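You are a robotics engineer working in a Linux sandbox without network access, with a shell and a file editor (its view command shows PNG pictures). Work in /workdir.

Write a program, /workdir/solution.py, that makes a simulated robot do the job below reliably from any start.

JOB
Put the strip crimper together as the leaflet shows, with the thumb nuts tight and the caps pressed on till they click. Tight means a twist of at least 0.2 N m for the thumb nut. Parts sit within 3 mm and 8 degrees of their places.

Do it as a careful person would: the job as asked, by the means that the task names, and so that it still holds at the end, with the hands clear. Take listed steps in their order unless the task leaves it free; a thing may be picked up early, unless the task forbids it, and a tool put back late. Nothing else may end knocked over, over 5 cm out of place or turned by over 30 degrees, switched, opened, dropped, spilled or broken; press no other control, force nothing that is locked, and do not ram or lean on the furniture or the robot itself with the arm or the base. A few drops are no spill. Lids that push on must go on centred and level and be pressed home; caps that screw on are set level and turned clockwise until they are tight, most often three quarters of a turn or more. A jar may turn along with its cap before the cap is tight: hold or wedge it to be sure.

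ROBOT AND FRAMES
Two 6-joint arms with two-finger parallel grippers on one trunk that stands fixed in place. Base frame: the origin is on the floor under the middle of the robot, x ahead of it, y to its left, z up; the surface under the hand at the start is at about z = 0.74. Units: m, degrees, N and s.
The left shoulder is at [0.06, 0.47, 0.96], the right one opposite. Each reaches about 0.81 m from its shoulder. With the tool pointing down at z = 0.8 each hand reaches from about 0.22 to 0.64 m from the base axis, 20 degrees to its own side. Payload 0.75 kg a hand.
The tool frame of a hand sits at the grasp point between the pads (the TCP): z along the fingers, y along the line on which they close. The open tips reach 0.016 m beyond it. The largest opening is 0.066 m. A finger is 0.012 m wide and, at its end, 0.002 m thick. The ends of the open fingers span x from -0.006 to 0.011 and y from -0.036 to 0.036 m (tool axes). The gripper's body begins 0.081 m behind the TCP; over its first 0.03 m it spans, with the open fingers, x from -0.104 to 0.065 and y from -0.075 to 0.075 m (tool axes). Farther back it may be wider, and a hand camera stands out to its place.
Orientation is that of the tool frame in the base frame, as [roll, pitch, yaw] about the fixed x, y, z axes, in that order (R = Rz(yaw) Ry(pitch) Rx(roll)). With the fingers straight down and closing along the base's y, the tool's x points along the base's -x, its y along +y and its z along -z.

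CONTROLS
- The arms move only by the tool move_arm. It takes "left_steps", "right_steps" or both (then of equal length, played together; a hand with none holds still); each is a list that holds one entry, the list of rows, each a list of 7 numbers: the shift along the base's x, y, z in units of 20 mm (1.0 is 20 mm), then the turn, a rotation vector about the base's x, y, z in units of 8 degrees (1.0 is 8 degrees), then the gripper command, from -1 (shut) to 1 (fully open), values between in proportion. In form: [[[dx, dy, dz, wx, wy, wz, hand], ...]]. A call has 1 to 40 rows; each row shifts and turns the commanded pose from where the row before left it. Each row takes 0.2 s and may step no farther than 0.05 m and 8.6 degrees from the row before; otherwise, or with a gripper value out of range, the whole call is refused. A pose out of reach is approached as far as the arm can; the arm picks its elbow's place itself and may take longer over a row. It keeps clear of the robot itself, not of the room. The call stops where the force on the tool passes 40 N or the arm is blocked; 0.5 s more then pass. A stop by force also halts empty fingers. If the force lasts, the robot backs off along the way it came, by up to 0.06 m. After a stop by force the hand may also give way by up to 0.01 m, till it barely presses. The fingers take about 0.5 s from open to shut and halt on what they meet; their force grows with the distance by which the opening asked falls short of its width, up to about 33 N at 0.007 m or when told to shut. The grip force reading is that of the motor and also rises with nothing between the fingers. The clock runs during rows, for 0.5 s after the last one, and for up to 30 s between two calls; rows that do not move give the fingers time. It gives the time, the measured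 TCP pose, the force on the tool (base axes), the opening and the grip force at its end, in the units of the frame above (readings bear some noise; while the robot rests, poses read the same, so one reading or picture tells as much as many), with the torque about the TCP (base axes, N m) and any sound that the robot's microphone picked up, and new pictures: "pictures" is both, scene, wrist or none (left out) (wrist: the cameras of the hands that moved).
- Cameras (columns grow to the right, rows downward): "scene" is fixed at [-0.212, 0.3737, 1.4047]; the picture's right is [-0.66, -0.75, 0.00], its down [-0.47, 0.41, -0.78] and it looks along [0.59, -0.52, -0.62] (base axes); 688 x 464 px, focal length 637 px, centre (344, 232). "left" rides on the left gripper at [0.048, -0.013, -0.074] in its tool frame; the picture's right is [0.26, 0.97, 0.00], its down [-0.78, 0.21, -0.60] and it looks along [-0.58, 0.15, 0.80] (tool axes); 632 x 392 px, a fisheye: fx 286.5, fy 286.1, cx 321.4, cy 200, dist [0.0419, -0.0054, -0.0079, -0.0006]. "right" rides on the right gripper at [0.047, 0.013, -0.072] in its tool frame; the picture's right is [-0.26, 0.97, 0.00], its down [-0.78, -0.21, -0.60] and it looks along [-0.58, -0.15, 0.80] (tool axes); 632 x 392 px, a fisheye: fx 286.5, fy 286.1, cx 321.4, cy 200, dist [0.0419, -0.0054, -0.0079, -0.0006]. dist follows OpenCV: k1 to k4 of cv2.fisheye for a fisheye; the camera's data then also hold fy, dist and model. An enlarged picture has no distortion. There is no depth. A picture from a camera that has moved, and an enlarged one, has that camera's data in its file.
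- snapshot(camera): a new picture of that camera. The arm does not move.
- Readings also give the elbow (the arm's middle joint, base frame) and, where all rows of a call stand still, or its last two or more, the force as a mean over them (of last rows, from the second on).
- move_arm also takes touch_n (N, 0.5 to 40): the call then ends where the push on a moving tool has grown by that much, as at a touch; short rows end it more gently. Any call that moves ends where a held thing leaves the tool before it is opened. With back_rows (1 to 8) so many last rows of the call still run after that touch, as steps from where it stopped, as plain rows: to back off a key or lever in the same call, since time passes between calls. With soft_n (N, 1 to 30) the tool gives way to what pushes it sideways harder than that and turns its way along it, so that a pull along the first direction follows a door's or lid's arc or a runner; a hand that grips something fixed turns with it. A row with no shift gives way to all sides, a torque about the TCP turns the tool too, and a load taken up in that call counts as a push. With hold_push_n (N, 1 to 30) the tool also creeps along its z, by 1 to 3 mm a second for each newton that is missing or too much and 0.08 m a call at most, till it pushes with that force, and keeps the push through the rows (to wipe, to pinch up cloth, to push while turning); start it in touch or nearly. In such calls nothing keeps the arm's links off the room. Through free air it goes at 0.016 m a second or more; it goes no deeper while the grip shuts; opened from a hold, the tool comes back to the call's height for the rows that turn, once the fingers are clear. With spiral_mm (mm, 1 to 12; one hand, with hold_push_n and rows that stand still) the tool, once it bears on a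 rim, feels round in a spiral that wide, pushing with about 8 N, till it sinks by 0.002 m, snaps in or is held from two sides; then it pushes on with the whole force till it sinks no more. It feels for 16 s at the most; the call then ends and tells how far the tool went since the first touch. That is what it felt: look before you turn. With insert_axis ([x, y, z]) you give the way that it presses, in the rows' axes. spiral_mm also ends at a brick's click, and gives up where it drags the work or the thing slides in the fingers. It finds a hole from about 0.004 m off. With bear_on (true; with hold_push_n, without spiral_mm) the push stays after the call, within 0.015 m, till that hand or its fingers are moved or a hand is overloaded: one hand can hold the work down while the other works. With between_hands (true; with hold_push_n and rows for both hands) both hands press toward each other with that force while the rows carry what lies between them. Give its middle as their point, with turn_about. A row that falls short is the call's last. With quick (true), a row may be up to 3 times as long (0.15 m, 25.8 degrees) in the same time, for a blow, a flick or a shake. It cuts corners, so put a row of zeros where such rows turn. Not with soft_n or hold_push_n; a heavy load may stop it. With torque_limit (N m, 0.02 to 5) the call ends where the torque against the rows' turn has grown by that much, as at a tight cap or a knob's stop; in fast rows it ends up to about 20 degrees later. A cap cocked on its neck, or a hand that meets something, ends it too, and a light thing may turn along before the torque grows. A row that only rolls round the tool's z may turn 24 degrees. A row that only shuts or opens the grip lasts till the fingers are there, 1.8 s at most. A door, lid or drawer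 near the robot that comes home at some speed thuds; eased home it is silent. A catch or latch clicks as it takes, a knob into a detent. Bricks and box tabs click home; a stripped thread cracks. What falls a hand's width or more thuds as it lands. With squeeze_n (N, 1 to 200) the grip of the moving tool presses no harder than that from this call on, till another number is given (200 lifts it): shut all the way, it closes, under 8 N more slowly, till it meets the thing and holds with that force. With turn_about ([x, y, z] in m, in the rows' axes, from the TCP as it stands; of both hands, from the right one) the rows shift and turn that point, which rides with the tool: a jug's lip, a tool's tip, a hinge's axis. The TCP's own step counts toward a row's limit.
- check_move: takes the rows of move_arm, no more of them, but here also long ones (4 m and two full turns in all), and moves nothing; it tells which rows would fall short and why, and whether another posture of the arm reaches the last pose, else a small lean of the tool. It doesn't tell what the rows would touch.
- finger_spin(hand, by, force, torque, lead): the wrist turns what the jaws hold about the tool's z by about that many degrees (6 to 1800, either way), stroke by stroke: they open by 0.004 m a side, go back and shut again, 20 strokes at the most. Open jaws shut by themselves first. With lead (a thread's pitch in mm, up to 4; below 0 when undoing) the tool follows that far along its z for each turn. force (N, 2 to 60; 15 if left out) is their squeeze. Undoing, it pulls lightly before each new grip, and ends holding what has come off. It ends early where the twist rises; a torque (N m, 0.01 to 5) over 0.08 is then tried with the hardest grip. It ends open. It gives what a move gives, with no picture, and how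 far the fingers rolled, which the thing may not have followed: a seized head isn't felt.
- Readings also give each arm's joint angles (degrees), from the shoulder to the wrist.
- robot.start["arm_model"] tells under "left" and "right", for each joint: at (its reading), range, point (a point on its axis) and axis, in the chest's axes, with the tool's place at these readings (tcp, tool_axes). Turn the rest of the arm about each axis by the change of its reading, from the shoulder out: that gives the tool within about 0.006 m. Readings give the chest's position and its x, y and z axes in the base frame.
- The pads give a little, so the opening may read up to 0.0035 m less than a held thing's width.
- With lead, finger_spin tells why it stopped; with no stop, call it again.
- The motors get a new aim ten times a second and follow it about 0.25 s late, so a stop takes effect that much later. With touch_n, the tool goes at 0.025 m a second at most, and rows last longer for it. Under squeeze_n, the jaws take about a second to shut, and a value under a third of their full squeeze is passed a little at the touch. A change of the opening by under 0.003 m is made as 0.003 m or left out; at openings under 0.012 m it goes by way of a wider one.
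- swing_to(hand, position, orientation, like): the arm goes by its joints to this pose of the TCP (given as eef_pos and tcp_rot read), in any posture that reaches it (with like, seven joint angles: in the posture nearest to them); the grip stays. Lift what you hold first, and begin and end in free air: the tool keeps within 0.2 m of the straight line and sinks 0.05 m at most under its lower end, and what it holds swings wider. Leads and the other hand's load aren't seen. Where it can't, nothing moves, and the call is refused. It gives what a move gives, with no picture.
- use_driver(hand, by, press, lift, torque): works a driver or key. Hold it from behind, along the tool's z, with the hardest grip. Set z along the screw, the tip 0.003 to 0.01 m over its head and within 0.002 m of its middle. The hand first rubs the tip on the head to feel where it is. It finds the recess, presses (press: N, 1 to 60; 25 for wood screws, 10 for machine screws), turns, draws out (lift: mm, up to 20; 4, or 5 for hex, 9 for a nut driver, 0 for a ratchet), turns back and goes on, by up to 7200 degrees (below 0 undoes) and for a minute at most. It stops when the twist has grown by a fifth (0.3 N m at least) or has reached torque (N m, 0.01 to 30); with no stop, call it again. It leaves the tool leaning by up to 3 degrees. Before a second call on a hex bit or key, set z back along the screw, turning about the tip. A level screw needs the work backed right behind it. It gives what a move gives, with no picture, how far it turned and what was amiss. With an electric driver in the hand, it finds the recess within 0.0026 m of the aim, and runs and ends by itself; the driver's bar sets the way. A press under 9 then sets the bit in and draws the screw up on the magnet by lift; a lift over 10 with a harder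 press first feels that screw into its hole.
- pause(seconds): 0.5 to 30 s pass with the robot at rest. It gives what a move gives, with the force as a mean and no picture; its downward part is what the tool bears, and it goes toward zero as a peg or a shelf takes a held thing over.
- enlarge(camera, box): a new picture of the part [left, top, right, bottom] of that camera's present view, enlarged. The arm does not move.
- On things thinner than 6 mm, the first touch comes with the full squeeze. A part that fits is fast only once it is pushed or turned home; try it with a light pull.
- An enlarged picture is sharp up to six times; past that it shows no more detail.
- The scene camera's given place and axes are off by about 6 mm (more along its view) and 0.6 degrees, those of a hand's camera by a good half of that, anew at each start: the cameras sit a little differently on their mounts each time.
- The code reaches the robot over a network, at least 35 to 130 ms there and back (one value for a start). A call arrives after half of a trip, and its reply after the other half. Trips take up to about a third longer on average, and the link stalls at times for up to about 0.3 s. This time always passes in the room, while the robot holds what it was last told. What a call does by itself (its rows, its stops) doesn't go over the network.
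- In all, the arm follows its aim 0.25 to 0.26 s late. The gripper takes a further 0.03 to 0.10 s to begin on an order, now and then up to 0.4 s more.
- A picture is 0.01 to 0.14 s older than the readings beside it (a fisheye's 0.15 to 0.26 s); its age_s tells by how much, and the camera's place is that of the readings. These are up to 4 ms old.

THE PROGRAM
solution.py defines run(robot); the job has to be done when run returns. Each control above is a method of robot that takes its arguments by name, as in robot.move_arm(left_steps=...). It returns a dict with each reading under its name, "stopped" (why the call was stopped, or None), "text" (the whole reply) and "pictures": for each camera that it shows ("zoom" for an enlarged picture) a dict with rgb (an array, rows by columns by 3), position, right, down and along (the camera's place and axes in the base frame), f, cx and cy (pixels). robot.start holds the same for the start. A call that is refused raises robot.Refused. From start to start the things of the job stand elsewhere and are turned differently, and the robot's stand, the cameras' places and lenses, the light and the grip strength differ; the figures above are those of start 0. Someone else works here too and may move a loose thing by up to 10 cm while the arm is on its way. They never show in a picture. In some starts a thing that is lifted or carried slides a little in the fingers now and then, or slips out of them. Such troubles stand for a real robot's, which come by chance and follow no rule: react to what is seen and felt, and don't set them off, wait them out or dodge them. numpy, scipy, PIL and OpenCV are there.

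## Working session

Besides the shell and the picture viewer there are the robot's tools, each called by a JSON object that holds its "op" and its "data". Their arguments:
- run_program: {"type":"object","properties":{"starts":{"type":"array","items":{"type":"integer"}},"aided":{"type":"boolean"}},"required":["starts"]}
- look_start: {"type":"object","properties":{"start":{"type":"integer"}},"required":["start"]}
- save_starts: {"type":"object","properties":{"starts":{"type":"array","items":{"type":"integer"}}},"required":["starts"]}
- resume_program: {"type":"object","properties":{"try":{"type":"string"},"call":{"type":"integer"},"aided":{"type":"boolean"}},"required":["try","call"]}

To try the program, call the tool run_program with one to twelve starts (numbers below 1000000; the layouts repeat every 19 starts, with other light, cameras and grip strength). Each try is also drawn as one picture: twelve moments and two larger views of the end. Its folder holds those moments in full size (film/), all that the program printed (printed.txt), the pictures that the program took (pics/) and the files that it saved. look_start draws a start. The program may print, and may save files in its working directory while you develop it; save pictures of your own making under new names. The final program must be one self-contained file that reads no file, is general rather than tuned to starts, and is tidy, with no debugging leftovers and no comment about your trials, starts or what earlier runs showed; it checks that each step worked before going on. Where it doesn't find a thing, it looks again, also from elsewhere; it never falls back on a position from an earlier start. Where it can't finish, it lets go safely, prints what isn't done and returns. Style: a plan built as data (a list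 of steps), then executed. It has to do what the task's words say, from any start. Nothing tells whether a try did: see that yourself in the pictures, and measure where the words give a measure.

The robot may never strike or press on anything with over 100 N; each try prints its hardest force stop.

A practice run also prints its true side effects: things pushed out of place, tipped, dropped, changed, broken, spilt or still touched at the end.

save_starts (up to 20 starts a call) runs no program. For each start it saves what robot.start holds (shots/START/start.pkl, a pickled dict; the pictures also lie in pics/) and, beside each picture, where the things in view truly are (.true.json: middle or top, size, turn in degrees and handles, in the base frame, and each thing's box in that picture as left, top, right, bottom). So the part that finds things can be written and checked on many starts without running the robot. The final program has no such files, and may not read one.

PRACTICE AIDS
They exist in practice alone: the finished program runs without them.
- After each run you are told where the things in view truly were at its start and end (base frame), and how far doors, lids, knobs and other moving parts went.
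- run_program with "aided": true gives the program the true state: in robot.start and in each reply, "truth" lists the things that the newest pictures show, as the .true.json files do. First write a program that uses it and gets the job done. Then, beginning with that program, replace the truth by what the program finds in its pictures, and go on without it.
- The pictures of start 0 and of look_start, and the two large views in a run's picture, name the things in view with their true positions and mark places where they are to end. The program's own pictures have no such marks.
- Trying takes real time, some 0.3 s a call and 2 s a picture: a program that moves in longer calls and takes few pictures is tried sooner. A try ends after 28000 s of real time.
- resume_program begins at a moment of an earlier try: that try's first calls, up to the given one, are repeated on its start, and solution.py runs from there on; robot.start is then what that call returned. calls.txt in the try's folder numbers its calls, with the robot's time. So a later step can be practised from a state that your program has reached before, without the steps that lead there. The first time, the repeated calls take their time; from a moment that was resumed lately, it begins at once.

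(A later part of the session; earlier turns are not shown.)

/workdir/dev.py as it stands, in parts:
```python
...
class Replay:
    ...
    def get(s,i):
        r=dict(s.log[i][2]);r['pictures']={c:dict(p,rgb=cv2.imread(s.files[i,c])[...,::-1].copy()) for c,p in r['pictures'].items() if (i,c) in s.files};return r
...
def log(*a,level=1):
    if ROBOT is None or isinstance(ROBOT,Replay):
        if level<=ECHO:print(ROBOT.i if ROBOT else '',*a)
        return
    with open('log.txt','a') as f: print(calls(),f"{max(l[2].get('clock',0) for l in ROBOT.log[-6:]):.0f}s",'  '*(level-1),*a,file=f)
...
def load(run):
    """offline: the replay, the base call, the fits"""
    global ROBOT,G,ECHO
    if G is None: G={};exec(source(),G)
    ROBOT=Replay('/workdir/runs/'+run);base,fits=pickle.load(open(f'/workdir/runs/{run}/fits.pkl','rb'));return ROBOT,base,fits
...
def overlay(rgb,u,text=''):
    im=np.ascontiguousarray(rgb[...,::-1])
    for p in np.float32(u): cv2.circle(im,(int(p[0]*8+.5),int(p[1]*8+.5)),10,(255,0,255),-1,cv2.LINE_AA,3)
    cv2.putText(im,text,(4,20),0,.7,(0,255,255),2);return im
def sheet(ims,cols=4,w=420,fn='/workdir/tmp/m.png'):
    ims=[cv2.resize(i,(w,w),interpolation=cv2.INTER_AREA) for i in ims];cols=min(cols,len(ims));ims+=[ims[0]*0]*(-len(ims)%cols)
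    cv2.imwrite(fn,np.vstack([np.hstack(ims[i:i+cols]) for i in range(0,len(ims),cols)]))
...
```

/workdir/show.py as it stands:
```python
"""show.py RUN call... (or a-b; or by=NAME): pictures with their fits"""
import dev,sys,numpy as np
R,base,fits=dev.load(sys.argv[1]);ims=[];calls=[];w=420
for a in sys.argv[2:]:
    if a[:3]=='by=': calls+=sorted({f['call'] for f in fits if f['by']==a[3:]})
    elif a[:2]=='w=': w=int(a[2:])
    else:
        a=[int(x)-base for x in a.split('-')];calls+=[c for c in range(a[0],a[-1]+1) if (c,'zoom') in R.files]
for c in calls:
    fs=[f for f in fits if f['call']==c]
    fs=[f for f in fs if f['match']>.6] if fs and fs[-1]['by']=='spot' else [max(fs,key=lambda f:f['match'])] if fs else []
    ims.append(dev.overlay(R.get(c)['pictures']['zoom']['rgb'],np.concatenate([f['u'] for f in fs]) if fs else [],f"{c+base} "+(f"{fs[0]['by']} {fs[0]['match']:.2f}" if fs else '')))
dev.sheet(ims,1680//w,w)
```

{"op": "run_program", "data": {"starts": [0,1,3,5,6,7,9,15,194,200,204,208]}}

```text
start 0: the program ran to its end; ended at 462 s after 364 calls; force stops 3, the hardest at 47 N; side effects: none; picture: runs/029_start0/film.png
truly, at the start (base frame, m): crimper base middle [0.406, -0.259, 0.784], turned 20.0 degrees; steel bush middle [0.455, -0.065, 0.761], turned -90.0 degrees; bronze collar middle [0.305, -0.065, 0.748], turned -90.0 degrees; spacer sleeve middle [0.348, 0.04, 0.761], turned -151.0 degrees; guide roller middle [0.344, 0.198, 0.755], turned 31.0 degrees; bronze collar middle [0.305, -0.445, 0.748], turned -90.0 degrees; spacer sleeve middle [0.305, -0.497, 0.761], turned -90.0 degrees; guide roller middle [0.271, -0.604, 0.759], turned -167.0 degrees; plain fluted roller middle [0.38, -0.055,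 0.756], turned -90.0 degrees; driving roller middle [0.372, -0.455, 0.767], turned -90.0 degrees; bridge plate middle [0.46, -0.525, 0.756], turned -90.0 degrees; turning knob middle [0.365, -0.593, 0.754], turned -17.0 degrees; guide cap middle [0.261, 0.039, 0.75], turned -29.0 degrees; guide cap middle [0.313, -0.681, 0.746], turned 174.0 degrees; thumb nut middle [0.291, 0.193, 0.747], turned 144.0 degrees; thumb nut middle [0.401, 0.002, 0.751], turned -63.0 degrees
truly, at the end (base frame, m): crimper base middle [0.404, -0.253, 0.784], turned 19.0 degrees; steel bush middle [0.377, -0.239, 0.773], turned -88.0 degrees; bronze collar middle [0.305, -0.065, 0.748], turned -90.0 degrees; spacer sleeve middle [0.471, -0.207, 0.773], turned -173.0 degrees; guide roller middle [0.344, 0.198, 0.755], turned 31.0 degrees; bronze collar middle [0.398, -0.256, 0.76], turned -81.0 degrees; spacer sleeve middle [0.324, -0.257, 0.773], turned -20.0 degrees; guide roller middle [0.272, -0.606, 0.759], turned -166.0 degrees; plain fluted roller middle [0.38, -0.055, 0.756], turned -90.0 degrees; driving roller middle [0.372, -0.458, 0.767], turned -89.0 degrees; bridge plate middle [0.461, -0.527, 0.756], turned -90.0 degrees; turning knob middle [0.366, -0.595, 0.754], turned -16.0 degrees; guide cap middle [0.261, 0.039, 0.75], turned -29.0 degrees; guide cap middle [0.313, -0.681, 0.746], turned 174.0 degrees; thumb nut middle [0.291, 0.193, 0.747], turned 144.0 degrees; thumb nut middle [0.401, 0.002, 0.751], turned -63.0 degrees
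Stopped: the right arm was stopped: stopped in row 4 (right hand): the force on the tool passed its limit at 42 N (the readings are from after the stop); the commanded pose is now the measured one. Not done: bronze collar, bronze collar, plain roller, driving roller, guide roller, guide roller, green cap, green cap, bridge plate, thumb nut, thumb nut, thumb nut, knob, red cap.

start 1: the program ran to its end; ended at 467 s after 381 calls; force stops 0; side effects: none; picture: runs/029_start1/film.png
truly, at the start (base frame, m): crimper base middle [0.381, -0.162, 0.784], turned -135.0 degrees; steel bush middle [0.502, 0.034, 0.761], turned -89.0 degrees; bronze collar middle [0.352, 0.032, 0.748], turned -89.0 degrees; spacer sleeve middle [0.316, 0.199, 0.761], turned -167.0 degrees; guide roller middle [0.311, 0.129, 0.759], turned 145.0 degrees; bronze collar middle [0.355, -0.345, 0.748], turned -90.0 degrees; spacer sleeve middle [0.355, -0.397, 0.761], turned -90.0 degrees; guide roller middle [0.32, -0.526, 0.759], turned -74.0 degrees; plain fluted roller middle [0.427, 0.043, 0.756], turned -89.0 degrees; driving roller middle [0.422, -0.355, 0.767], turned -90.0 degrees; bridge plate middle [0.51, -0.425, 0.756], turned -90.0 degrees; turning knob middle [0.414, -0.445, 0.754], turned -48.0 degrees; guide cap middle [0.388, 0.107, 0.75], turned 68.0 degrees; guide cap middle [0.41, -0.507, 0.75], turned -131.0 degrees; thumb nut middle [0.385, 0.159, 0.751], turned 11.0 degrees; thumb nut middle [0.319, 0.28, 0.747], turned 73.0 degrees
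truly, at the end (base frame, m): crimper base middle [0.38, -0.163, 0.784], turned -137.0 degrees; steel bush middle [0.411, -0.165, 0.773], turned -148.0 degrees; bronze collar middle [0.352, 0.032, 0.748], turned -89.0 degrees; spacer sleeve middle [0.338, -0.233, 0.773], turned 125.0 degrees; guide roller middle [0.311, 0.129, 0.759], turned 145.0 degrees; bronze collar middle [0.395, -0.185, 0.76], turned -87.0 degrees; spacer sleeve middle [0.451, -0.126, 0.773], turned -66.0 degrees; guide roller middle [0.32, -0.526, 0.759], turned -74.0 degrees; plain fluted roller middle [0.427, 0.043, 0.756], turned -89.0 degrees; driving roller middle [0.422, -0.355, 0.767], turned -90.0 degrees; bridge plate middle [0.51, -0.425, 0.756], turned -90.0 degrees; turning knob middle [0.414, -0.445, 0.754], turned -49.0 degrees; guide cap middle [0.388, 0.107, 0.75], turned 68.0 degrees; guide cap middle [0.41, -0.507, 0.75], turned -132.0 degrees; thumb nut middle [0.385, 0.159, 0.751], turned 11.0 degrees; thumb nut middle [0.319, 0.28, 0.747], turned 73.0 degrees
Stopped: the bronze collar is not where it was. Not done: bronze collar, bronze collar, plain roller, driving roller, guide roller, guide roller, green cap, green cap, bridge plate, thumb nut, thumb nut, thumb nut, knob, red cap.

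start 3: the program ran to its end; ended at 1360 s after 789 calls; force stops 0; side effects: none; picture: runs/029_start3/film.png
truly, at the start (base frame, m): crimper base middle [0.435, -0.255, 0.784], turned -56.0 degrees; bronze collar middle [0.405, -0.065, 0.748], turned -90.0 degrees; spacer sleeve middle [0.31, 0.035, 0.757], turned 145.0 degrees; guide roller middle [0.308, 0.079, 0.755], turned -166.0 degrees; bronze collar middle [0.405, -0.445, 0.748], turned -90.0 degrees; spacer sleeve middle [0.405, -0.497, 0.761], turned -90.0 degrees; guide roller middle [0.366, -0.596, 0.759], turned -15.0 degrees; plain fluted roller middle [0.48, -0.055, 0.756], turned -90.0 degrees; driving roller middle [0.472, -0.455, 0.767], turned -90.0 degrees; bridge plate middle [0.56, -0.525, 0.756], turned -90.0 degrees; turning knob middle [0.472, -0.535, 0.754], turned -90.0 degrees; guide cap middle [0.321, 0.18, 0.746], turned 46.0 degrees; guide cap middle [0.381, -0.541, 0.75], turned -36.0 degrees; thumb nut middle [0.419, 0.106, 0.751], turned 176.0 degrees; thumb nut middle [0.419, 0.045, 0.751], turned -7.0 degrees; thumb nut middle [0.561, 0.165, 0.747], turned 69.0 degrees
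truly, at the end (base frame, m): crimper base middle [0.435, -0.255, 0.784], turned -56.0 degrees; bronze collar middle [0.441, -0.224, 0.76], turned -26.0 degrees; spacer sleeve middle [0.497, -0.306, 0.773], turned 68.0 degrees; guide roller middle [0.308, 0.079, 0.755], turned -166.0 degrees; bronze collar middle [0.465, -0.244, 0.769], turned -12.0 degrees; spacer sleeve middle [0.409, -0.178, 0.773], turned -6.0 degrees; guide roller middle [0.366, -0.596, 0.759], turned -15.0 degrees; plain fluted roller middle [0.48, -0.054, 0.756], turned -90.0 degrees; driving roller middle [0.472, -0.455, 0.767], turned -90.0 degrees; bridge plate middle [0.56, -0.525, 0.756], turned -90.0 degrees; turning knob middle [0.472, -0.535, 0.754], turned -90.0 degrees; guide cap middle [0.321, 0.18, 0.746], turned 46.0 degrees; guide cap middle [0.381, -0.541, 0.75], turned -36.0 degrees; thumb nut middle [0.419, 0.107, 0.751], turned 176.0 degrees; thumb nut middle [0.419, 0.046, 0.751], turned -7.0 degrees; thumb nut middle [0.561, 0.165, 0.747], turned 69.0 degrees
CRASH KeyError('lost')

start 5: the program ran to its end; ended at 1450 s after 1087 calls; force stops 0; side effects: none; picture: runs/029_start5/film.png
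truly, at the start (base frame, m): crimper base middle [0.324, -0.247, 0.784], turned -50.0 degrees; steel bush middle [0.455, -0.065, 0.761], turned -90.0 degrees; bronze collar middle [0.305, -0.065, 0.748], turned -90.0 degrees; spacer sleeve middle [0.348, 0.211, 0.757], turned -102.0 degrees; guide roller middle [0.41, 0.195, 0.755], turned 71.0 degrees; bronze collar middle [0.295, -0.441, 0.748], turned -89.0 degrees; spacer sleeve middle [0.296, -0.493, 0.761], turned -89.0 degrees; guide roller middle [0.318, -0.533, 0.759], turned 159.0 degrees; plain fluted roller middle [0.38, -0.055, 0.756], turned -90.0 degrees; driving roller middle [0.362, -0.449, 0.767], turned -89.0 degrees; bridge plate middle [0.451, -0.518, 0.756], turned -89.0 degrees; turning knob middle [0.391, -0.715, 0.75], turned -4.0 degrees; guide cap middle [0.388, 0.006, 0.75], turned -29.0 degrees; guide cap middle [0.408, -0.607, 0.75], turned -150.0 degrees; thumb nut middle [0.348, 0.033, 0.751], turned 112.0 degrees; thumb nut middle [0.373, 0.115, 0.751], turned -54.0 degrees
truly, at the end (base frame, m): crimper base middle [0.323, -0.248, 0.784], turned -49.0 degrees; bronze collar middle [0.354, -0.25, 0.76], turned 57.0 degrees; spacer sleeve middle [0.39, -0.293, 0.773], turned 168.0 degrees; guide roller middle [0.31, -0.29, 0.771], turned -18.0 degrees; bronze collar middle [0.326, -0.216, 0.76], turned 4.0 degrees; spacer sleeve middle [0.289, -0.174, 0.773], turned 12.0 degrees; guide roller middle [0.279, -0.255, 0.771], turned -52.0 degrees; plain fluted roller middle [0.326, -0.216, 0.777], turned -40.0 degrees; driving roller middle [0.354, -0.25, 0.788], turned -129.0 degrees; bridge plate middle [0.34, -0.234, 0.793], turned -49.0 degrees; turning knob middle [0.391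, -0.715, 0.75], turned -4.0 degrees; guide cap middle [0.309, -0.29, 0.793], turned -112.0 degrees; guide cap middle [0.279, -0.255, 0.793], turned 0.0 degrees; thumb nut middle [0.325, -0.217, 0.804], turned 165.0 degrees; thumb nut middle [0.398, -0.124, 0.753], turned -165.0 degrees; thumb nut middle [0.289, -0.174, 0.804], turned -165.0 degrees
CRASH KeyError('lost')

start 6: the program ran to its end; ended at 1849 s after 1027 calls; force stops 0; side effects: none; picture: runs/029_start6/film.png
truly, at the start (base frame, m): crimper base middle [0.375, -0.108, 0.784], turned -77.0 degrees; steel bush middle [0.505, 0.085, 0.761], turned -90.0 degrees; bronze collar middle [0.355, 0.085, 0.748], turned -90.0 degrees; spacer sleeve middle [0.36, 0.215, 0.761], turned -60.0 degrees; guide roller middle [0.32, 0.176, 0.759], turned 12.0 degrees; bronze collar middle [0.355, -0.295, 0.748], turned -90.0 degrees; spacer sleeve middle [0.355, -0.347, 0.761], turned -90.0 degrees; guide roller middle [0.342, -0.436, 0.759], turned -105.0 degrees; plain fluted roller middle [0.43, 0.095, 0.756], turned -90.0 degrees; driving roller middle [0.422, -0.305, 0.767], turned -90.0 degrees; bridge plate middle [0.51, -0.375, 0.756], turned -90.0 degrees; turning knob middle [0.442, -0.477, 0.754], turned 9.0 degrees; guide cap middle [0.394, 0.241, 0.75], turned -11.0 degrees; guide cap middle [0.417, -0.419, 0.75], turned -177.0 degrees; thumb nut middle [0.448, 0.245, 0.751], turned 138.0 degrees; thumb nut middle [0.37, 0.347, 0.747], turned -78.0 degrees
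truly, at the end (base frame, m): crimper base middle [0.374, -0.108, 0.784], turned -77.0 degrees; steel bush middle [0.39, -0.082, 0.773], turned -97.0 degrees; bronze collar middle [0.406, -0.095, 0.766], turned -72.0 degrees; spacer sleeve middle [0.412, -0.179, 0.773], turned -177.0 degrees; guide roller middle [0.32, 0.176, 0.759], turned 12.0 degrees; bronze collar middle [0.39, -0.083, 0.76], turned -39.0 degrees; spacer sleeve middle [0.378, -0.028, 0.773], turned -39.0 degrees; guide roller middle [0.342, -0.436, 0.759], turned -105.0 degrees; plain fluted roller middle [0.43, 0.095, 0.756], turned -90.0 degrees; driving roller middle [0.422, -0.305, 0.767], turned -90.0 degrees; bridge plate middle [0.51, -0.375, 0.756], turned -90.0 degrees; turning knob middle [0.442, -0.477, 0.754], turned 9.0 degrees; guide cap middle [0.394, 0.241, 0.75], turned -11.0 degrees; guide cap middle [0.417, -0.419, 0.75], turned -177.0 degrees; thumb nut middle [0.448, 0.245, 0.751], turned 138.0 degrees; thumb nut middle [0.37, 0.347, 0.747], turned -78.0 degrees
Stopped: the bronze collar is not where it was. Not done: bronze collar, plain roller, driving roller, guide roller, guide roller, green cap, green cap, bridge plate, thumb nut, thumb nut, thumb nut, knob, red cap.

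start 7: the program ran to its end; ended at 1411 s after 1035 calls; force stops 0; side effects: none; picture: runs/029_start7/film.png
truly, at the start (base frame, m): crimper base middle [0.381, -0.215, 0.784], turned 157.0 degrees; steel bush middle [0.486, -0.04, 0.761], turned -95.0 degrees; bronze collar middle [0.337, -0.028, 0.748], turned -95.0 degrees; spacer sleeve middle [0.371, 0.049, 0.761], turned 68.0 degrees; guide roller middle [0.445, 0.139, 0.759], turned 75.0 degrees; bronze collar middle [0.347, -0.396, 0.748], turned -90.0 degrees; spacer sleeve middle [0.347, -0.448, 0.761], turned -90.0 degrees; guide roller middle [0.309, -0.483, 0.759], turned -19.0 degrees; plain fluted roller middle [0.412, -0.024, 0.756], turned -95.0 degrees; driving roller middle [0.414, -0.406, 0.767], turned -90.0 degrees; bridge plate middle [0.502, -0.476, 0.756], turned -90.0 degrees; turning knob middle [0.414, -0.486, 0.754], turned -90.0 degrees; guide cap middle [0.431, 0.049, 0.75], turned -122.0 degrees; guide cap middle [0.436, -0.642, 0.746], turned 3.0 degrees; thumb nut middle [0.359, 0.248, 0.747], turned 11.0 degrees; thumb nut middle [0.297, 0.259, 0.747], turned 85.0 degrees
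truly, at the end (base frame, m): crimper base middle [0.381, -0.215, 0.784], turned 157.0 degrees; bronze collar middle [0.352, -0.227, 0.76], turned -31.0 degrees; spacer sleeve middle [0.3, -0.204, 0.773], turned 32.0 degrees; guide roller middle [0.374, -0.171, 0.771], turned 52.0 degrees; bronze collar middle [0.392, -0.244, 0.76], turned -123.0 degrees; guide roller middle [0.417, -0.19, 0.771], turned 29.0 degrees; plain fluted roller middle [0.392, -0.244, 0.777], turned -143.0 degrees; driving roller middle [0.352, -0.227, 0.788], turned -113.0 degrees; bridge plate middle [0.371, -0.236, 0.793], turned 157.0 degrees; turning knob middle [0.414, -0.487, 0.754], turned -90.0 degrees; guide cap middle [0.374, -0.171, 0.793], turned -138.0 degrees; guide cap middle [0.417, -0.19, 0.793], turned 70.0 degrees; thumb nut middle [0.443, -0.267, 0.804], turned -128.0 degrees; thumb nut middle [0.338, -0.277, 0.753], turned -11.0 degrees; thumb nut middle [0.392, -0.244, 0.804], turned 81.0 degrees; axle cap middle [0.434, -0.591, 0.751], turned -147.0 degrees
CRASH KeyError('lost')

start 9: the program ran to its end; ended at 464 s after 306 calls; force stops 0; side effects: none; picture: runs/029_start9/film.png
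truly, at the start (base frame, m): crimper base middle [0.439, -0.228, 0.784], turned -163.0 degrees; steel bush middle [0.494, -0.006, 0.761], turned -86.0 degrees; bronze collar middle [0.344, -0.017, 0.748], turned -86.0 degrees; spacer sleeve middle [0.377, 0.068, 0.761], turned 178.0 degrees; guide roller middle [0.364, 0.139, 0.759], turned 48.0 degrees; bronze collar middle [0.342, -0.383, 0.748], turned -92.0 degrees; spacer sleeve middle [0.34, -0.435, 0.761], turned -92.0 degrees; guide roller middle [0.462, -0.631, 0.755], turned -111.0 degrees; plain fluted roller middle [0.418, -0.001, 0.756], turned -86.0 degrees; driving roller middle [0.408, -0.395, 0.767], turned -92.0 degrees; bridge plate middle [0.493, -0.469, 0.756], turned -92.0 degrees; turning knob middle [0.34, -0.621, 0.75], turned -22.0 degrees; guide cap middle [0.314, 0.177, 0.75], turned -143.0 degrees; guide cap middle [0.352, -0.545, 0.75], turned -92.0 degrees; thumb nut middle [0.309, 0.107, 0.751], turned -137.0 degrees; thumb nut middle [0.429, 0.054, 0.751], turned 27.0 degrees
truly, at the end (base frame, m): crimper base middle [0.439, -0.228, 0.784], turned -163.0 degrees; steel bush middle [0.467, -0.242, 0.773], turned -120.0 degrees; bronze collar middle [0.423, -0.184, 0.769], turned 44.0 degrees; spacer sleeve middle [0.371, -0.272, 0.773], turned 127.0 degrees; guide roller middle [0.364, 0.139, 0.759], turned 48.0 degrees; bronze collar middle [0.467, -0.242, 0.76], turned -87.0 degrees; spacer sleeve middle [0.52, -0.225, 0.773], turned -78.0 degrees; guide roller middle [0.462, -0.631, 0.755], turned -111.0 degrees; plain fluted roller middle [0.418, -0.001, 0.756], turned -86.0 degrees; driving roller middle [0.408, -0.395, 0.767], turned -92.0 degrees; bridge plate middle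 [0.493, -0.469, 0.756], turned -92.0 degrees; turning knob middle [0.34, -0.621, 0.75], turned -22.0 degrees; guide cap middle [0.314, 0.177, 0.75], turned -143.0 degrees; guide cap middle [0.352, -0.545, 0.75], turned -92.0 degrees; thumb nut middle [0.309, 0.107, 0.751], turned -137.0 degrees; thumb nut middle [0.429, 0.054, 0.751], turned 27.0 degrees
CRASH KeyError('lost')

start 15: the program ran to its end; ended at 1752 s after 1436 calls; force stops 0; side effects: none; picture: runs/029_start15/film.png
truly, at the start (base frame, m): crimper base middle [0.369, -0.215, 0.784], turned -5.0 degrees; steel bush middle [0.522, -0.029, 0.761], turned -87.0 degrees; bronze collar middle [0.372, -0.036, 0.748], turned -87.0 degrees; spacer sleeve middle [0.397, 0.14, 0.761], turned -91.0 degrees; guide roller middle [0.381, 0.036, 0.759], turned 34.0 degrees; bronze collar middle [0.34, -0.379, 0.748], turned -88.0 degrees; spacer sleeve middle [0.341, -0.431, 0.761], turned -88.0 degrees; guide roller middle [0.306, -0.465, 0.759], turned 128.0 degrees; plain fluted roller middle [0.446, -0.022, 0.756], turned -87.0 degrees; driving roller middle [0.407, -0.387, 0.767], turned -88.0 degrees; bridge plate middle [0.497, -0.455, 0.756], turned -88.0 degrees; turning knob middle [0.409, -0.467, 0.754], turned -88.0 degrees; guide cap middle [0.345, 0.203, 0.746], turned 66.0 degrees; guide cap middle [0.391, -0.546, 0.75], turned -64.0 degrees; thumb nut middle [0.345, 0.124, 0.751], turned -164.0 degrees; thumb nut middle [0.435, 0.154, 0.751], turned -10.0 degrees
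truly, at the end (base frame, m): crimper base middle [0.368, -0.216, 0.784], turned -4.0 degrees; bronze collar middle [0.391, -0.196, 0.76], turned -141.0 degrees; spacer sleeve middle [0.447, -0.2, 0.773], turned -144.0 degrees; guide roller middle [0.389, -0.255, 0.771], turned -58.0 degrees; bronze collar middle [0.347, -0.194, 0.76], turned -165.0 degrees; spacer sleeve middle [0.291, -0.189, 0.773], turned -2.0 degrees; guide roller middle [0.342, -0.252, 0.771], turned 125.0 degrees; plain fluted roller middle [0.348, -0.193, 0.777], turned -113.0 degrees; driving roller middle [0.391, -0.196, 0.788], turned -87.0 degrees; bridge plate middle [0.369, -0.194, 0.793], turned -4.0 degrees; turning knob middle [0.391, -0.196, 0.81], turned -26.0 degrees; guide cap middle [0.389, -0.256, 0.793], turned -17.0 degrees; guide cap middle [0.342, -0.253, 0.793], turned -57.0 degrees; thumb nut middle [0.447, -0.199, 0.804], turned 158.0 degrees; thumb nut middle [0.291, -0.189, 0.804], turned -90.0 degrees; thumb nut middle [0.347, -0.193, 0.804], turned 155.0 degrees
The strip crimper is assembled.

start 194: the program ran to its end; ended at 1487 s after 1089 calls; force stops 0; side effects: none; picture: runs/029_start194/film.png
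truly, at the start (base frame, m): crimper base middle [0.343, -0.149, 0.784], turned -97.0 degrees; steel bush middle [0.455, 0.035, 0.761], turned -90.0 degrees; bronze collar middle [0.305, 0.035, 0.748], turned -90.0 degrees; spacer sleeve middle [0.315, 0.158, 0.761], turned 118.0 degrees; guide roller middle [0.318, 0.297, 0.755], turned 144.0 degrees; bronze collar middle [0.305, -0.345, 0.748], turned -90.0 degrees; spacer sleeve middle [0.305, -0.397, 0.761], turned -90.0 degrees; guide roller middle [0.316, -0.503, 0.759], turned 93.0 degrees; plain fluted roller middle [0.38, 0.045, 0.756], turned -90.0 degrees; driving roller middle [0.372, -0.355, 0.767], turned -90.0 degrees; bridge plate middle [0.46, -0.425, 0.756], turned -90.0 degrees; turning knob middle [0.438, -0.586, 0.75], turned 46.0 degrees; guide cap middle [0.397, 0.162, 0.75], turned 150.0 degrees; guide cap middle [0.329, -0.639, 0.746], turned -26.0 degrees; thumb nut middle [0.373, 0.307, 0.747], turned 147.0 degrees; thumb nut middle [0.37, 0.215, 0.751], turned -32.0 degrees
truly, at the end (base frame, m): crimper base middle [0.343, -0.149, 0.784], turned -97.0 degrees; steel bush middle [0.367, -0.13, 0.773], turned -130.0 degrees; bronze collar middle [0.362, -0.173, 0.76], turned -77.0 degrees; spacer sleeve middle [0.355, -0.229, 0.773], turned 81.0 degrees; guide roller middle [0.302, -0.168, 0.771], turned -173.0 degrees; bronze collar middle [0.367, -0.13, 0.76], turned 30.0 degrees; guide roller middle [0.307, -0.122, 0.771], turned -154.0 degrees; plain fluted roller middle [0.367, -0.13, 0.777], turned 104.0 degrees; driving roller middle [0.362, -0.173, 0.788], turned -27.0 degrees; bridge plate middle [0.364, -0.152, 0.793], turned -97.0 degrees; turning knob middle [0.438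, -0.586, 0.75], turned 46.0 degrees; guide cap middle [0.302, -0.168, 0.793], turned 174.0 degrees; guide cap middle [0.308, -0.122, 0.793], turned 121.0 degrees; thumb nut middle [0.373, -0.074, 0.804], turned 102.0 degrees; thumb nut middle [0.367, -0.13, 0.804], turned -53.0 degrees; thumb nut middle [0.357, -0.042, 0.753], turned 180.0 degrees
CRASH KeyError('lost')

start 200: the program ran to its end; ended at 1227 s after 995 calls; force stops 3, the hardest at 47 N; side effects: none; picture: runs/029_start200/film.png
truly, at the start (base frame, m): crimper base middle [0.445, -0.19, 0.784], turned 17.0 degrees; steel bush middle [0.513, -0.025, 0.761], turned -88.0 degrees; bronze collar middle [0.363, -0.031, 0.748], turned -88.0 degrees; spacer sleeve middle [0.438, 0.071, 0.761], turned -91.0 degrees; guide roller middle [0.291, 0.214, 0.755], turned -83.0 degrees; bronze collar middle [0.365, -0.382, 0.748], turned -90.0 degrees; spacer sleeve middle [0.365, -0.434, 0.761], turned -90.0 degrees; guide roller middle [0.312, -0.669, 0.755], turned -178.0 degrees; plain fluted roller middle [0.438, -0.018, 0.756], turned -88.0 degrees; driving roller middle [0.432, -0.393, 0.767], turned -90.0 degrees; bridge plate middle [0.52, -0.463, 0.756], turned -90.0 degrees; turning knob middle [0.432, -0.473, 0.754], turned -90.0 degrees; guide cap middle [0.319, 0.048, 0.75], turned -45.0 degrees; guide cap middle [0.337, -0.602, 0.746], turned -114.0 degrees; thumb nut middle [0.455, 0.269, 0.747], turned -22.0 degrees; thumb nut middle [0.371, 0.242, 0.747], turned 12.0 degrees
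truly, at the end (base frame, m): crimper base middle [0.445, -0.19, 0.784], turned 17.0 degrees; bronze collar middle [0.459, -0.163, 0.76], turned 175.0 degrees; spacer sleeve middle [0.513, -0.146, 0.773], turned -114.0 degrees; guide roller middle [0.478, -0.22, 0.771], turned 175.0 degrees; bronze collar middle [0.417, -0.176, 0.76], turned -83.0 degrees; spacer sleeve middle [0.364, -0.192, 0.773], turned -34.0 degrees; guide roller middle [0.433, -0.233, 0.771], turned -121.0 degrees; plain fluted roller middle [0.418, -0.175, 0.777], turned -93.0 degrees; driving roller middle [0.459, -0.163, 0.788], turned -63.0 degrees; bridge plate middle [0.439, -0.169, 0.793], turned 17.0 degrees; turning knob middle [0.432, -0.473, 0.754], turned -90.0 degrees; guide cap middle [0.478, -0.22, 0.793], turned -68.0 degrees; guide cap middle [0.433, -0.234, 0.793], turned -46.0 degrees; thumb nut middle [0.455, 0.269, 0.747], turned -22.0 degrees; thumb nut middle [0.306, -0.31, 0.747], turned -7.0 degrees; thumb nut middle [0.417, -0.176, 0.804], turned -115.0 degrees
Stopped: the right arm was stopped: stopped in row 2 (right hand): the force on the tool passed its limit at 44 N (the readings are from after the stop); the commanded pose is now the measured one. Not done: thumb nut, thumb nut, knob, red cap.

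start 204: the program ran to its end; ended at 1492 s after 1129 calls; force stops 0; side effects: none; picture: runs/029_start204/film.png
truly, at the start (base frame, m): crimper base middle [0.375, -0.159, 0.784], turned 21.0 degrees; steel bush middle [0.455, 0.035, 0.761], turned -90.0 degrees; bronze collar middle [0.305, 0.035, 0.748], turned -90.0 degrees; spacer sleeve middle [0.274, 0.173, 0.761], turned 116.0 degrees; guide roller middle [0.358, 0.172, 0.759], turned -57.0 degrees; bronze collar middle [0.292, -0.338, 0.748], turned -88.0 degrees; spacer sleeve middle [0.294, -0.39, 0.761], turned -88.0 degrees; guide roller middle [0.394, -0.446, 0.759], turned 65.0 degrees; plain fluted roller middle [0.38, 0.045, 0.756], turned -90.0 degrees; driving roller middle [0.359, -0.346, 0.767], turned -88.0 degrees; bridge plate middle [0.45, -0.412, 0.756], turned -88.0 degrees; turning knob middle [0.318, -0.63, 0.75], turned 69.0 degrees; guide cap middle [0.396, 0.099, 0.75], turned -119.0 degrees; guide cap middle [0.33, -0.508, 0.75], turned -43.0 degrees; thumb nut middle [0.354, 0.12, 0.751], turned 180.0 degrees; thumb nut middle [0.391, 0.277, 0.747], turned -92.0 degrees
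truly, at the end (base frame, m): crimper base middle [0.375, -0.159, 0.784], turned 21.0 degrees; steel bush middle [0.347, -0.146, 0.773], turned -102.0 degrees; bronze collar middle [0.387, -0.13, 0.76], turned -127.0 degrees; spacer sleeve middle [0.439, -0.11, 0.773], turned 99.0 degrees; guide roller middle [0.41, -0.185, 0.771], turned -164.0 degrees; bronze collar middle [0.346, -0.146, 0.76], turned -37.0 degrees; spacer sleeve middle [0.295, -0.166, 0.773], turned -34.0 degrees; guide roller middle [0.367, -0.202, 0.771], turned 103.0 degrees; plain fluted roller middle [0.346, -0.145, 0.777], turned -89.0 degrees; driving roller middle [0.387, -0.13, 0.788], turned -59.0 degrees; bridge plate middle [0.367, -0.138, 0.793], turned 21.0 degrees; turning knob middle [0.318, -0.63, 0.75], turned 69.0 degrees; guide cap middle [0.411, -0.186, 0.793], turned 173.0 degrees; guide cap middle [0.367, -0.203, 0.793], turned -27.0 degrees; thumb nut middle [0.374, -0.165, 0.769], turned 78.0 degrees; thumb nut middle [0.294, -0.166, 0.804], turned -85.0 degrees
CRASH KeyError('lost')

start 208: the program ran to its end; ended at 1377 s after 1034 calls; force stops 0; side effects: none; picture: runs/029_start208/film.png
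truly, at the start (base frame, m): crimper base middle [0.462, -0.208, 0.784], turned 158.0 degrees; steel bush middle [0.505, -0.015, 0.761], turned -90.0 degrees; bronze collar middle [0.355, -0.015, 0.748], turned -90.0 degrees; spacer sleeve middle [0.336, 0.248, 0.757], turned 78.0 degrees; guide roller middle [0.316, 0.14, 0.759], turned -145.0 degrees; bronze collar middle [0.355, -0.387, 0.748], turned -90.0 degrees; spacer sleeve middle [0.355, -0.439, 0.761], turned -90.0 degrees; guide roller middle [0.52, -0.624, 0.755], turned -13.0 degrees; plain fluted roller middle [0.43, -0.005, 0.756], turned -90.0 degrees; driving roller middle [0.422, -0.397, 0.767], turned -90.0 degrees; bridge plate middle [0.51, -0.468, 0.756], turned -90.0 degrees; turning knob middle [0.422, -0.477, 0.754], turned -90.0 degrees; guide cap middle [0.393, 0.126, 0.75], turned -157.0 degrees; guide cap middle [0.327, -0.484, 0.75], turned 12.0 degrees; thumb nut middle [0.455, 0.052, 0.751], turned -49.0 degrees; thumb nut middle [0.398, 0.064, 0.751], turned 88.0 degrees
truly, at the end (base frame, m): crimper base middle [0.461, -0.21, 0.784], turned 157.0 degrees; bronze collar middle [0.432, -0.221, 0.76], turned 175.0 degrees; spacer sleeve middle [0.381, -0.199, 0.773], turned 25.0 degrees; guide roller middle [0.454, -0.166, 0.771], turned -158.0 degrees; bronze collar middle [0.472, -0.239, 0.76], turned -124.0 degrees; spacer sleeve middle [0.524, -0.26, 0.773], turned -104.0 degrees; guide roller middle [0.497, -0.184, 0.771], turned 34.0 degrees; plain fluted roller middle [0.473, -0.238, 0.777], turned -163.0 degrees; driving roller middle [0.432, -0.222, 0.788], turned -113.0 degrees; bridge plate middle [0.453, -0.23, 0.793], turned 157.0 degrees; turning knob middle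 [0.421, -0.475, 0.754], turned -91.0 degrees; guide cap middle [0.454, -0.166, 0.793], turned -179.0 degrees; guide cap middle [0.497, -0.184, 0.793], turned 48.0 degrees; thumb nut middle [0.633, -0.289, 0.754], turned -58.0 degrees; thumb nut middle [0.472, -0.239, 0.804], turned -25.0 degrees; thumb nut middle [0.524, -0.261, 0.804], turned -41.0 degrees
CRASH KeyError('lost')
```

```bash
cd /workdir; for s in 0 1 3 5 6 7 9 15 194 200 204 208; do echo "== $s"; grep -E "DROP|TROUBLE|=== step [0-9]" runs/029_start$s/log.txt | awk '/DROP/{p=1} p{print} /=== step/{p=0}' | sed -E 's/ +/ /g' | cut -c1-110 | head -14; done; ls runs/029_start0 runs/029_start0/film | head -40
```

```text
== 0
194 259s DROP bronze collar [-8. -2. 93.]
196 262s TROUBLE the bronze collar has slipped out of the fingers
219 289s TROUBLE something is in the way of the fingers at the bronze collar
249 324s TROUBLE something is in the way of the fingers at the bronze collar
278 357s TROUBLE something is in the way of the fingers at the bronze collar
304 389s TROUBLE something is in the way of the fingers at the bronze collar
325 414s TROUBLE the right arm was stopped: stopped in row 4 (right hand): the force on the tool passed its li
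340 432s TROUBLE the right arm was stopped: stopped in row 5 (right hand): the force on the tool passed its li
361 457s TROUBLE the right arm was stopped: stopped in row 4 (right hand): the force on the tool passed its li
== 1
208 282s DROP bronze collar [-11. 41. 88.]
210 285s TROUBLE the bronze collar has slipped out of the fingers
230 306s TROUBLE something is in the way of the fingers at the bronze collar
254 332s TROUBLE something is in the way of the fingers at the bronze collar
279 358s TROUBLE something is in the way of the fingers at the bronze collar
302 382s TROUBLE something is in the way of the fingers at the bronze collar
331 413s TROUBLE something is in the way of the fingers at the bronze collar
364 448s TROUBLE the fingers missed the bronze collar
378 462s TROUBLE the bronze collar is not where it was
== 3
194 264s DROP bronze collar [ 8. 30. 90.]
196 267s TROUBLE the bronze collar has slipped out of the fingers
237 311s === step 4 bronze collar
== 5
233 330s DROP bronze collar [ 22. -23. 116.]
235 333s TROUBLE the bronze collar has slipped out of the fingers
269 371s === step 5 plain roller
586 772s DROP thumb nut [-24. 25. 78.]
588 774s TROUBLE the thumb nut has slipped out of the fingers
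797 1026s === step 13 thumb nut
== 6
252 356s DROP bronze collar [ -3. 38. 112.]
254 359s TROUBLE the bronze collar has slipped out of the fingers
267 374s TROUBLE the bronze collar is not where it was
428 697s TROUBLE no bronze collar stays in sight
588 1024s TROUBLE no bronze collar stays in sight
716 1264s TROUBLE no bronze collar stays in sight
876 1570s TROUBLE no bronze collar stays in sight
1007 1823s TROUBLE the bronze collar is not where it was
1024 1844s TROUBLE the bronze collar is not where it was
== 7
215 307s DROP bronze collar [ 34. 24. 105.]
217 310s TROUBLE the bronze collar has slipped out of the fingers
253 351s === step 5 plain roller
753 1019s DROP thumb nut [-72. 55. 96.]
755 1022s TROUBLE the thumb nut has slipped out of the fingers
967 1285s === step 14 thumb nut
== 9
223 305s DROP bronze collar [ 20. 18. 110.]
225 308s TROUBLE the bronze collar has slipped out of the fingers
304 461s TROUBLE no bronze collar is to be seen
== 15
194 265s DROP bronze collar [-34. -3. 87.]
196 267s TROUBLE the bronze collar has slipped out of the fingers
250 321s === step 4 bronze collar
663 820s DROP thumb nut [-14. 31. 89.]
665 823s TROUBLE the thumb nut has slipped out of the fingers
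679 839s TROUBLE the thumb nut is not where it was
693 855s TROUBLE the thumb nut is not where it was
707 872s TROUBLE the thumb nut is not where it was
721 888s TROUBLE the thumb nut is not where it was
953 1162s === step 13 thumb nut
1129 1399s DROP thumb nut [96. 55. 93.]
1131 1402s TROUBLE the thumb nut has slipped out of the fingers
1274 1584s === step 15 knob
== 194
215 294s DROP bronze collar [-19. 54. 74.]
217 297s TROUBLE the bronze collar has slipped out of the fingers
255 340s === step 4 bronze collar
846 1096s DROP thumb nut [-104. -9. 83.]
848 1099s TROUBLE the thumb nut has slipped out of the fingers
1002 1305s === step 14 thumb nut
== 200
228 293s DROP bronze collar [ 37. -7. 107.]
230 296s TROUBLE the bronze collar has slipped out of the fingers
267 340s === step 5 plain roller
632 770s DROP thumb nut [-48. 15. 101.]
634 773s TROUBLE the thumb nut has slipped out of the fingers
782 954s === step 13 thumb nut
823 1017s DROP thumb nut [-87. 2. 94.]
825 1020s TROUBLE the thumb nut has slipped out of the fingers
847 1045s TROUBLE the right arm was stopped: stopped in row 2 (right hand): the force on the tool passed its l
868 1071s TROUBLE something is in the way of the fingers at the thumb nut
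892 1099s TROUBLE something is in the way of the fingers at the thumb nut
918 1129s TROUBLE something is in the way of the fingers at the thumb nut
944 1160s TROUBLE something is in the way of the fingers at the thumb nut
968 1188s TROUBLE the right arm was stopped: stopped in row 2 (right hand): the force on the tool passed its l
== 204
212 291s DROP bronze collar [10. 16. 81.]
214 294s TROUBLE the bronze collar has slipped out of the fingers
252 336s === step 4 bronze collar
693 865s DROP thumb nut [-18. 11. 96.]
695 868s TROUBLE the thumb nut has slipped out of the fingers
865 1086s === step 13 thumb nut
906 1149s DROP thumb nut [-81. 19. 87.]
908 1152s TROUBLE the thumb nut has slipped out of the fingers
1049 1327s === step 14 thumb nut
== 208
235 310s DROP bronze collar [ 35. 37. 109.]
237 313s TROUBLE the bronze collar has slipped out of the fingers
272 353s === step 5 plain roller
798 1014s DROP thumb nut [-84. 21. 95.]
800 1017s TROUBLE the thumb nut has slipped out of the fingers
960 1229s === step 14 thumb nut
runs/029_start0:
calls.txt
ck_114.pkl
ck_129.pkl
ck_164.pkl
ck_175.pkl
ck_48.pkl
ck_66.pkl
ck_80.pkl
film
film.png
fits.pkl
log.pkl
log.txt
pics
printed.txt
solution.py

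runs/029_start0/film:
00_0s.png
01_21s.png
02_49s.png
03_86s.png
04_108s.png
05_136s.png
06_173s.png
07_215s.png
08_266s.png
09_313s.png
10_388s.png
11_462s.png
```

```bash
cd /workdir && cat > tmp/drops.py <<'EOF'
"""the first view of the base after each drop"""
import sys;sys.path.insert(0,'/workdir')
import dev,re,glob,cv2,numpy as np
ims=[]
for d in sorted(glob.glob(f'/workdir/runs/{sys.argv[1]}_start*'),key=lambda d:int(d.split('start')[1])):
    run=d.split('/')[-1];R,base,fits=dev.load(run)
    for l in open(d+'/log.txt'):
        if 'DROP' in l and sys.argv[2] in l:
            c=int(l.split()[0])-base
            cs=[i for i in range(c,len(R.log)) if R.log[i][0]=='enlarge' and R.log[i][1]['box'][2]-R.log[i][1]['box'][0]==260]
            k=cs[int(sys.argv[3])]
            ims.append(dev.overlay(R.get(k)['pictures']['zoom']['rgb'],[],f'{run[9:]} {k}'))
dev.sheet(ims,4,470)
EOF
python3 tmp/drops.py 029 collar 1 && cp tmp/m.png tmp/m1.png && python3 tmp/drops.py 029 nut 0
```

```text
(no output)
```

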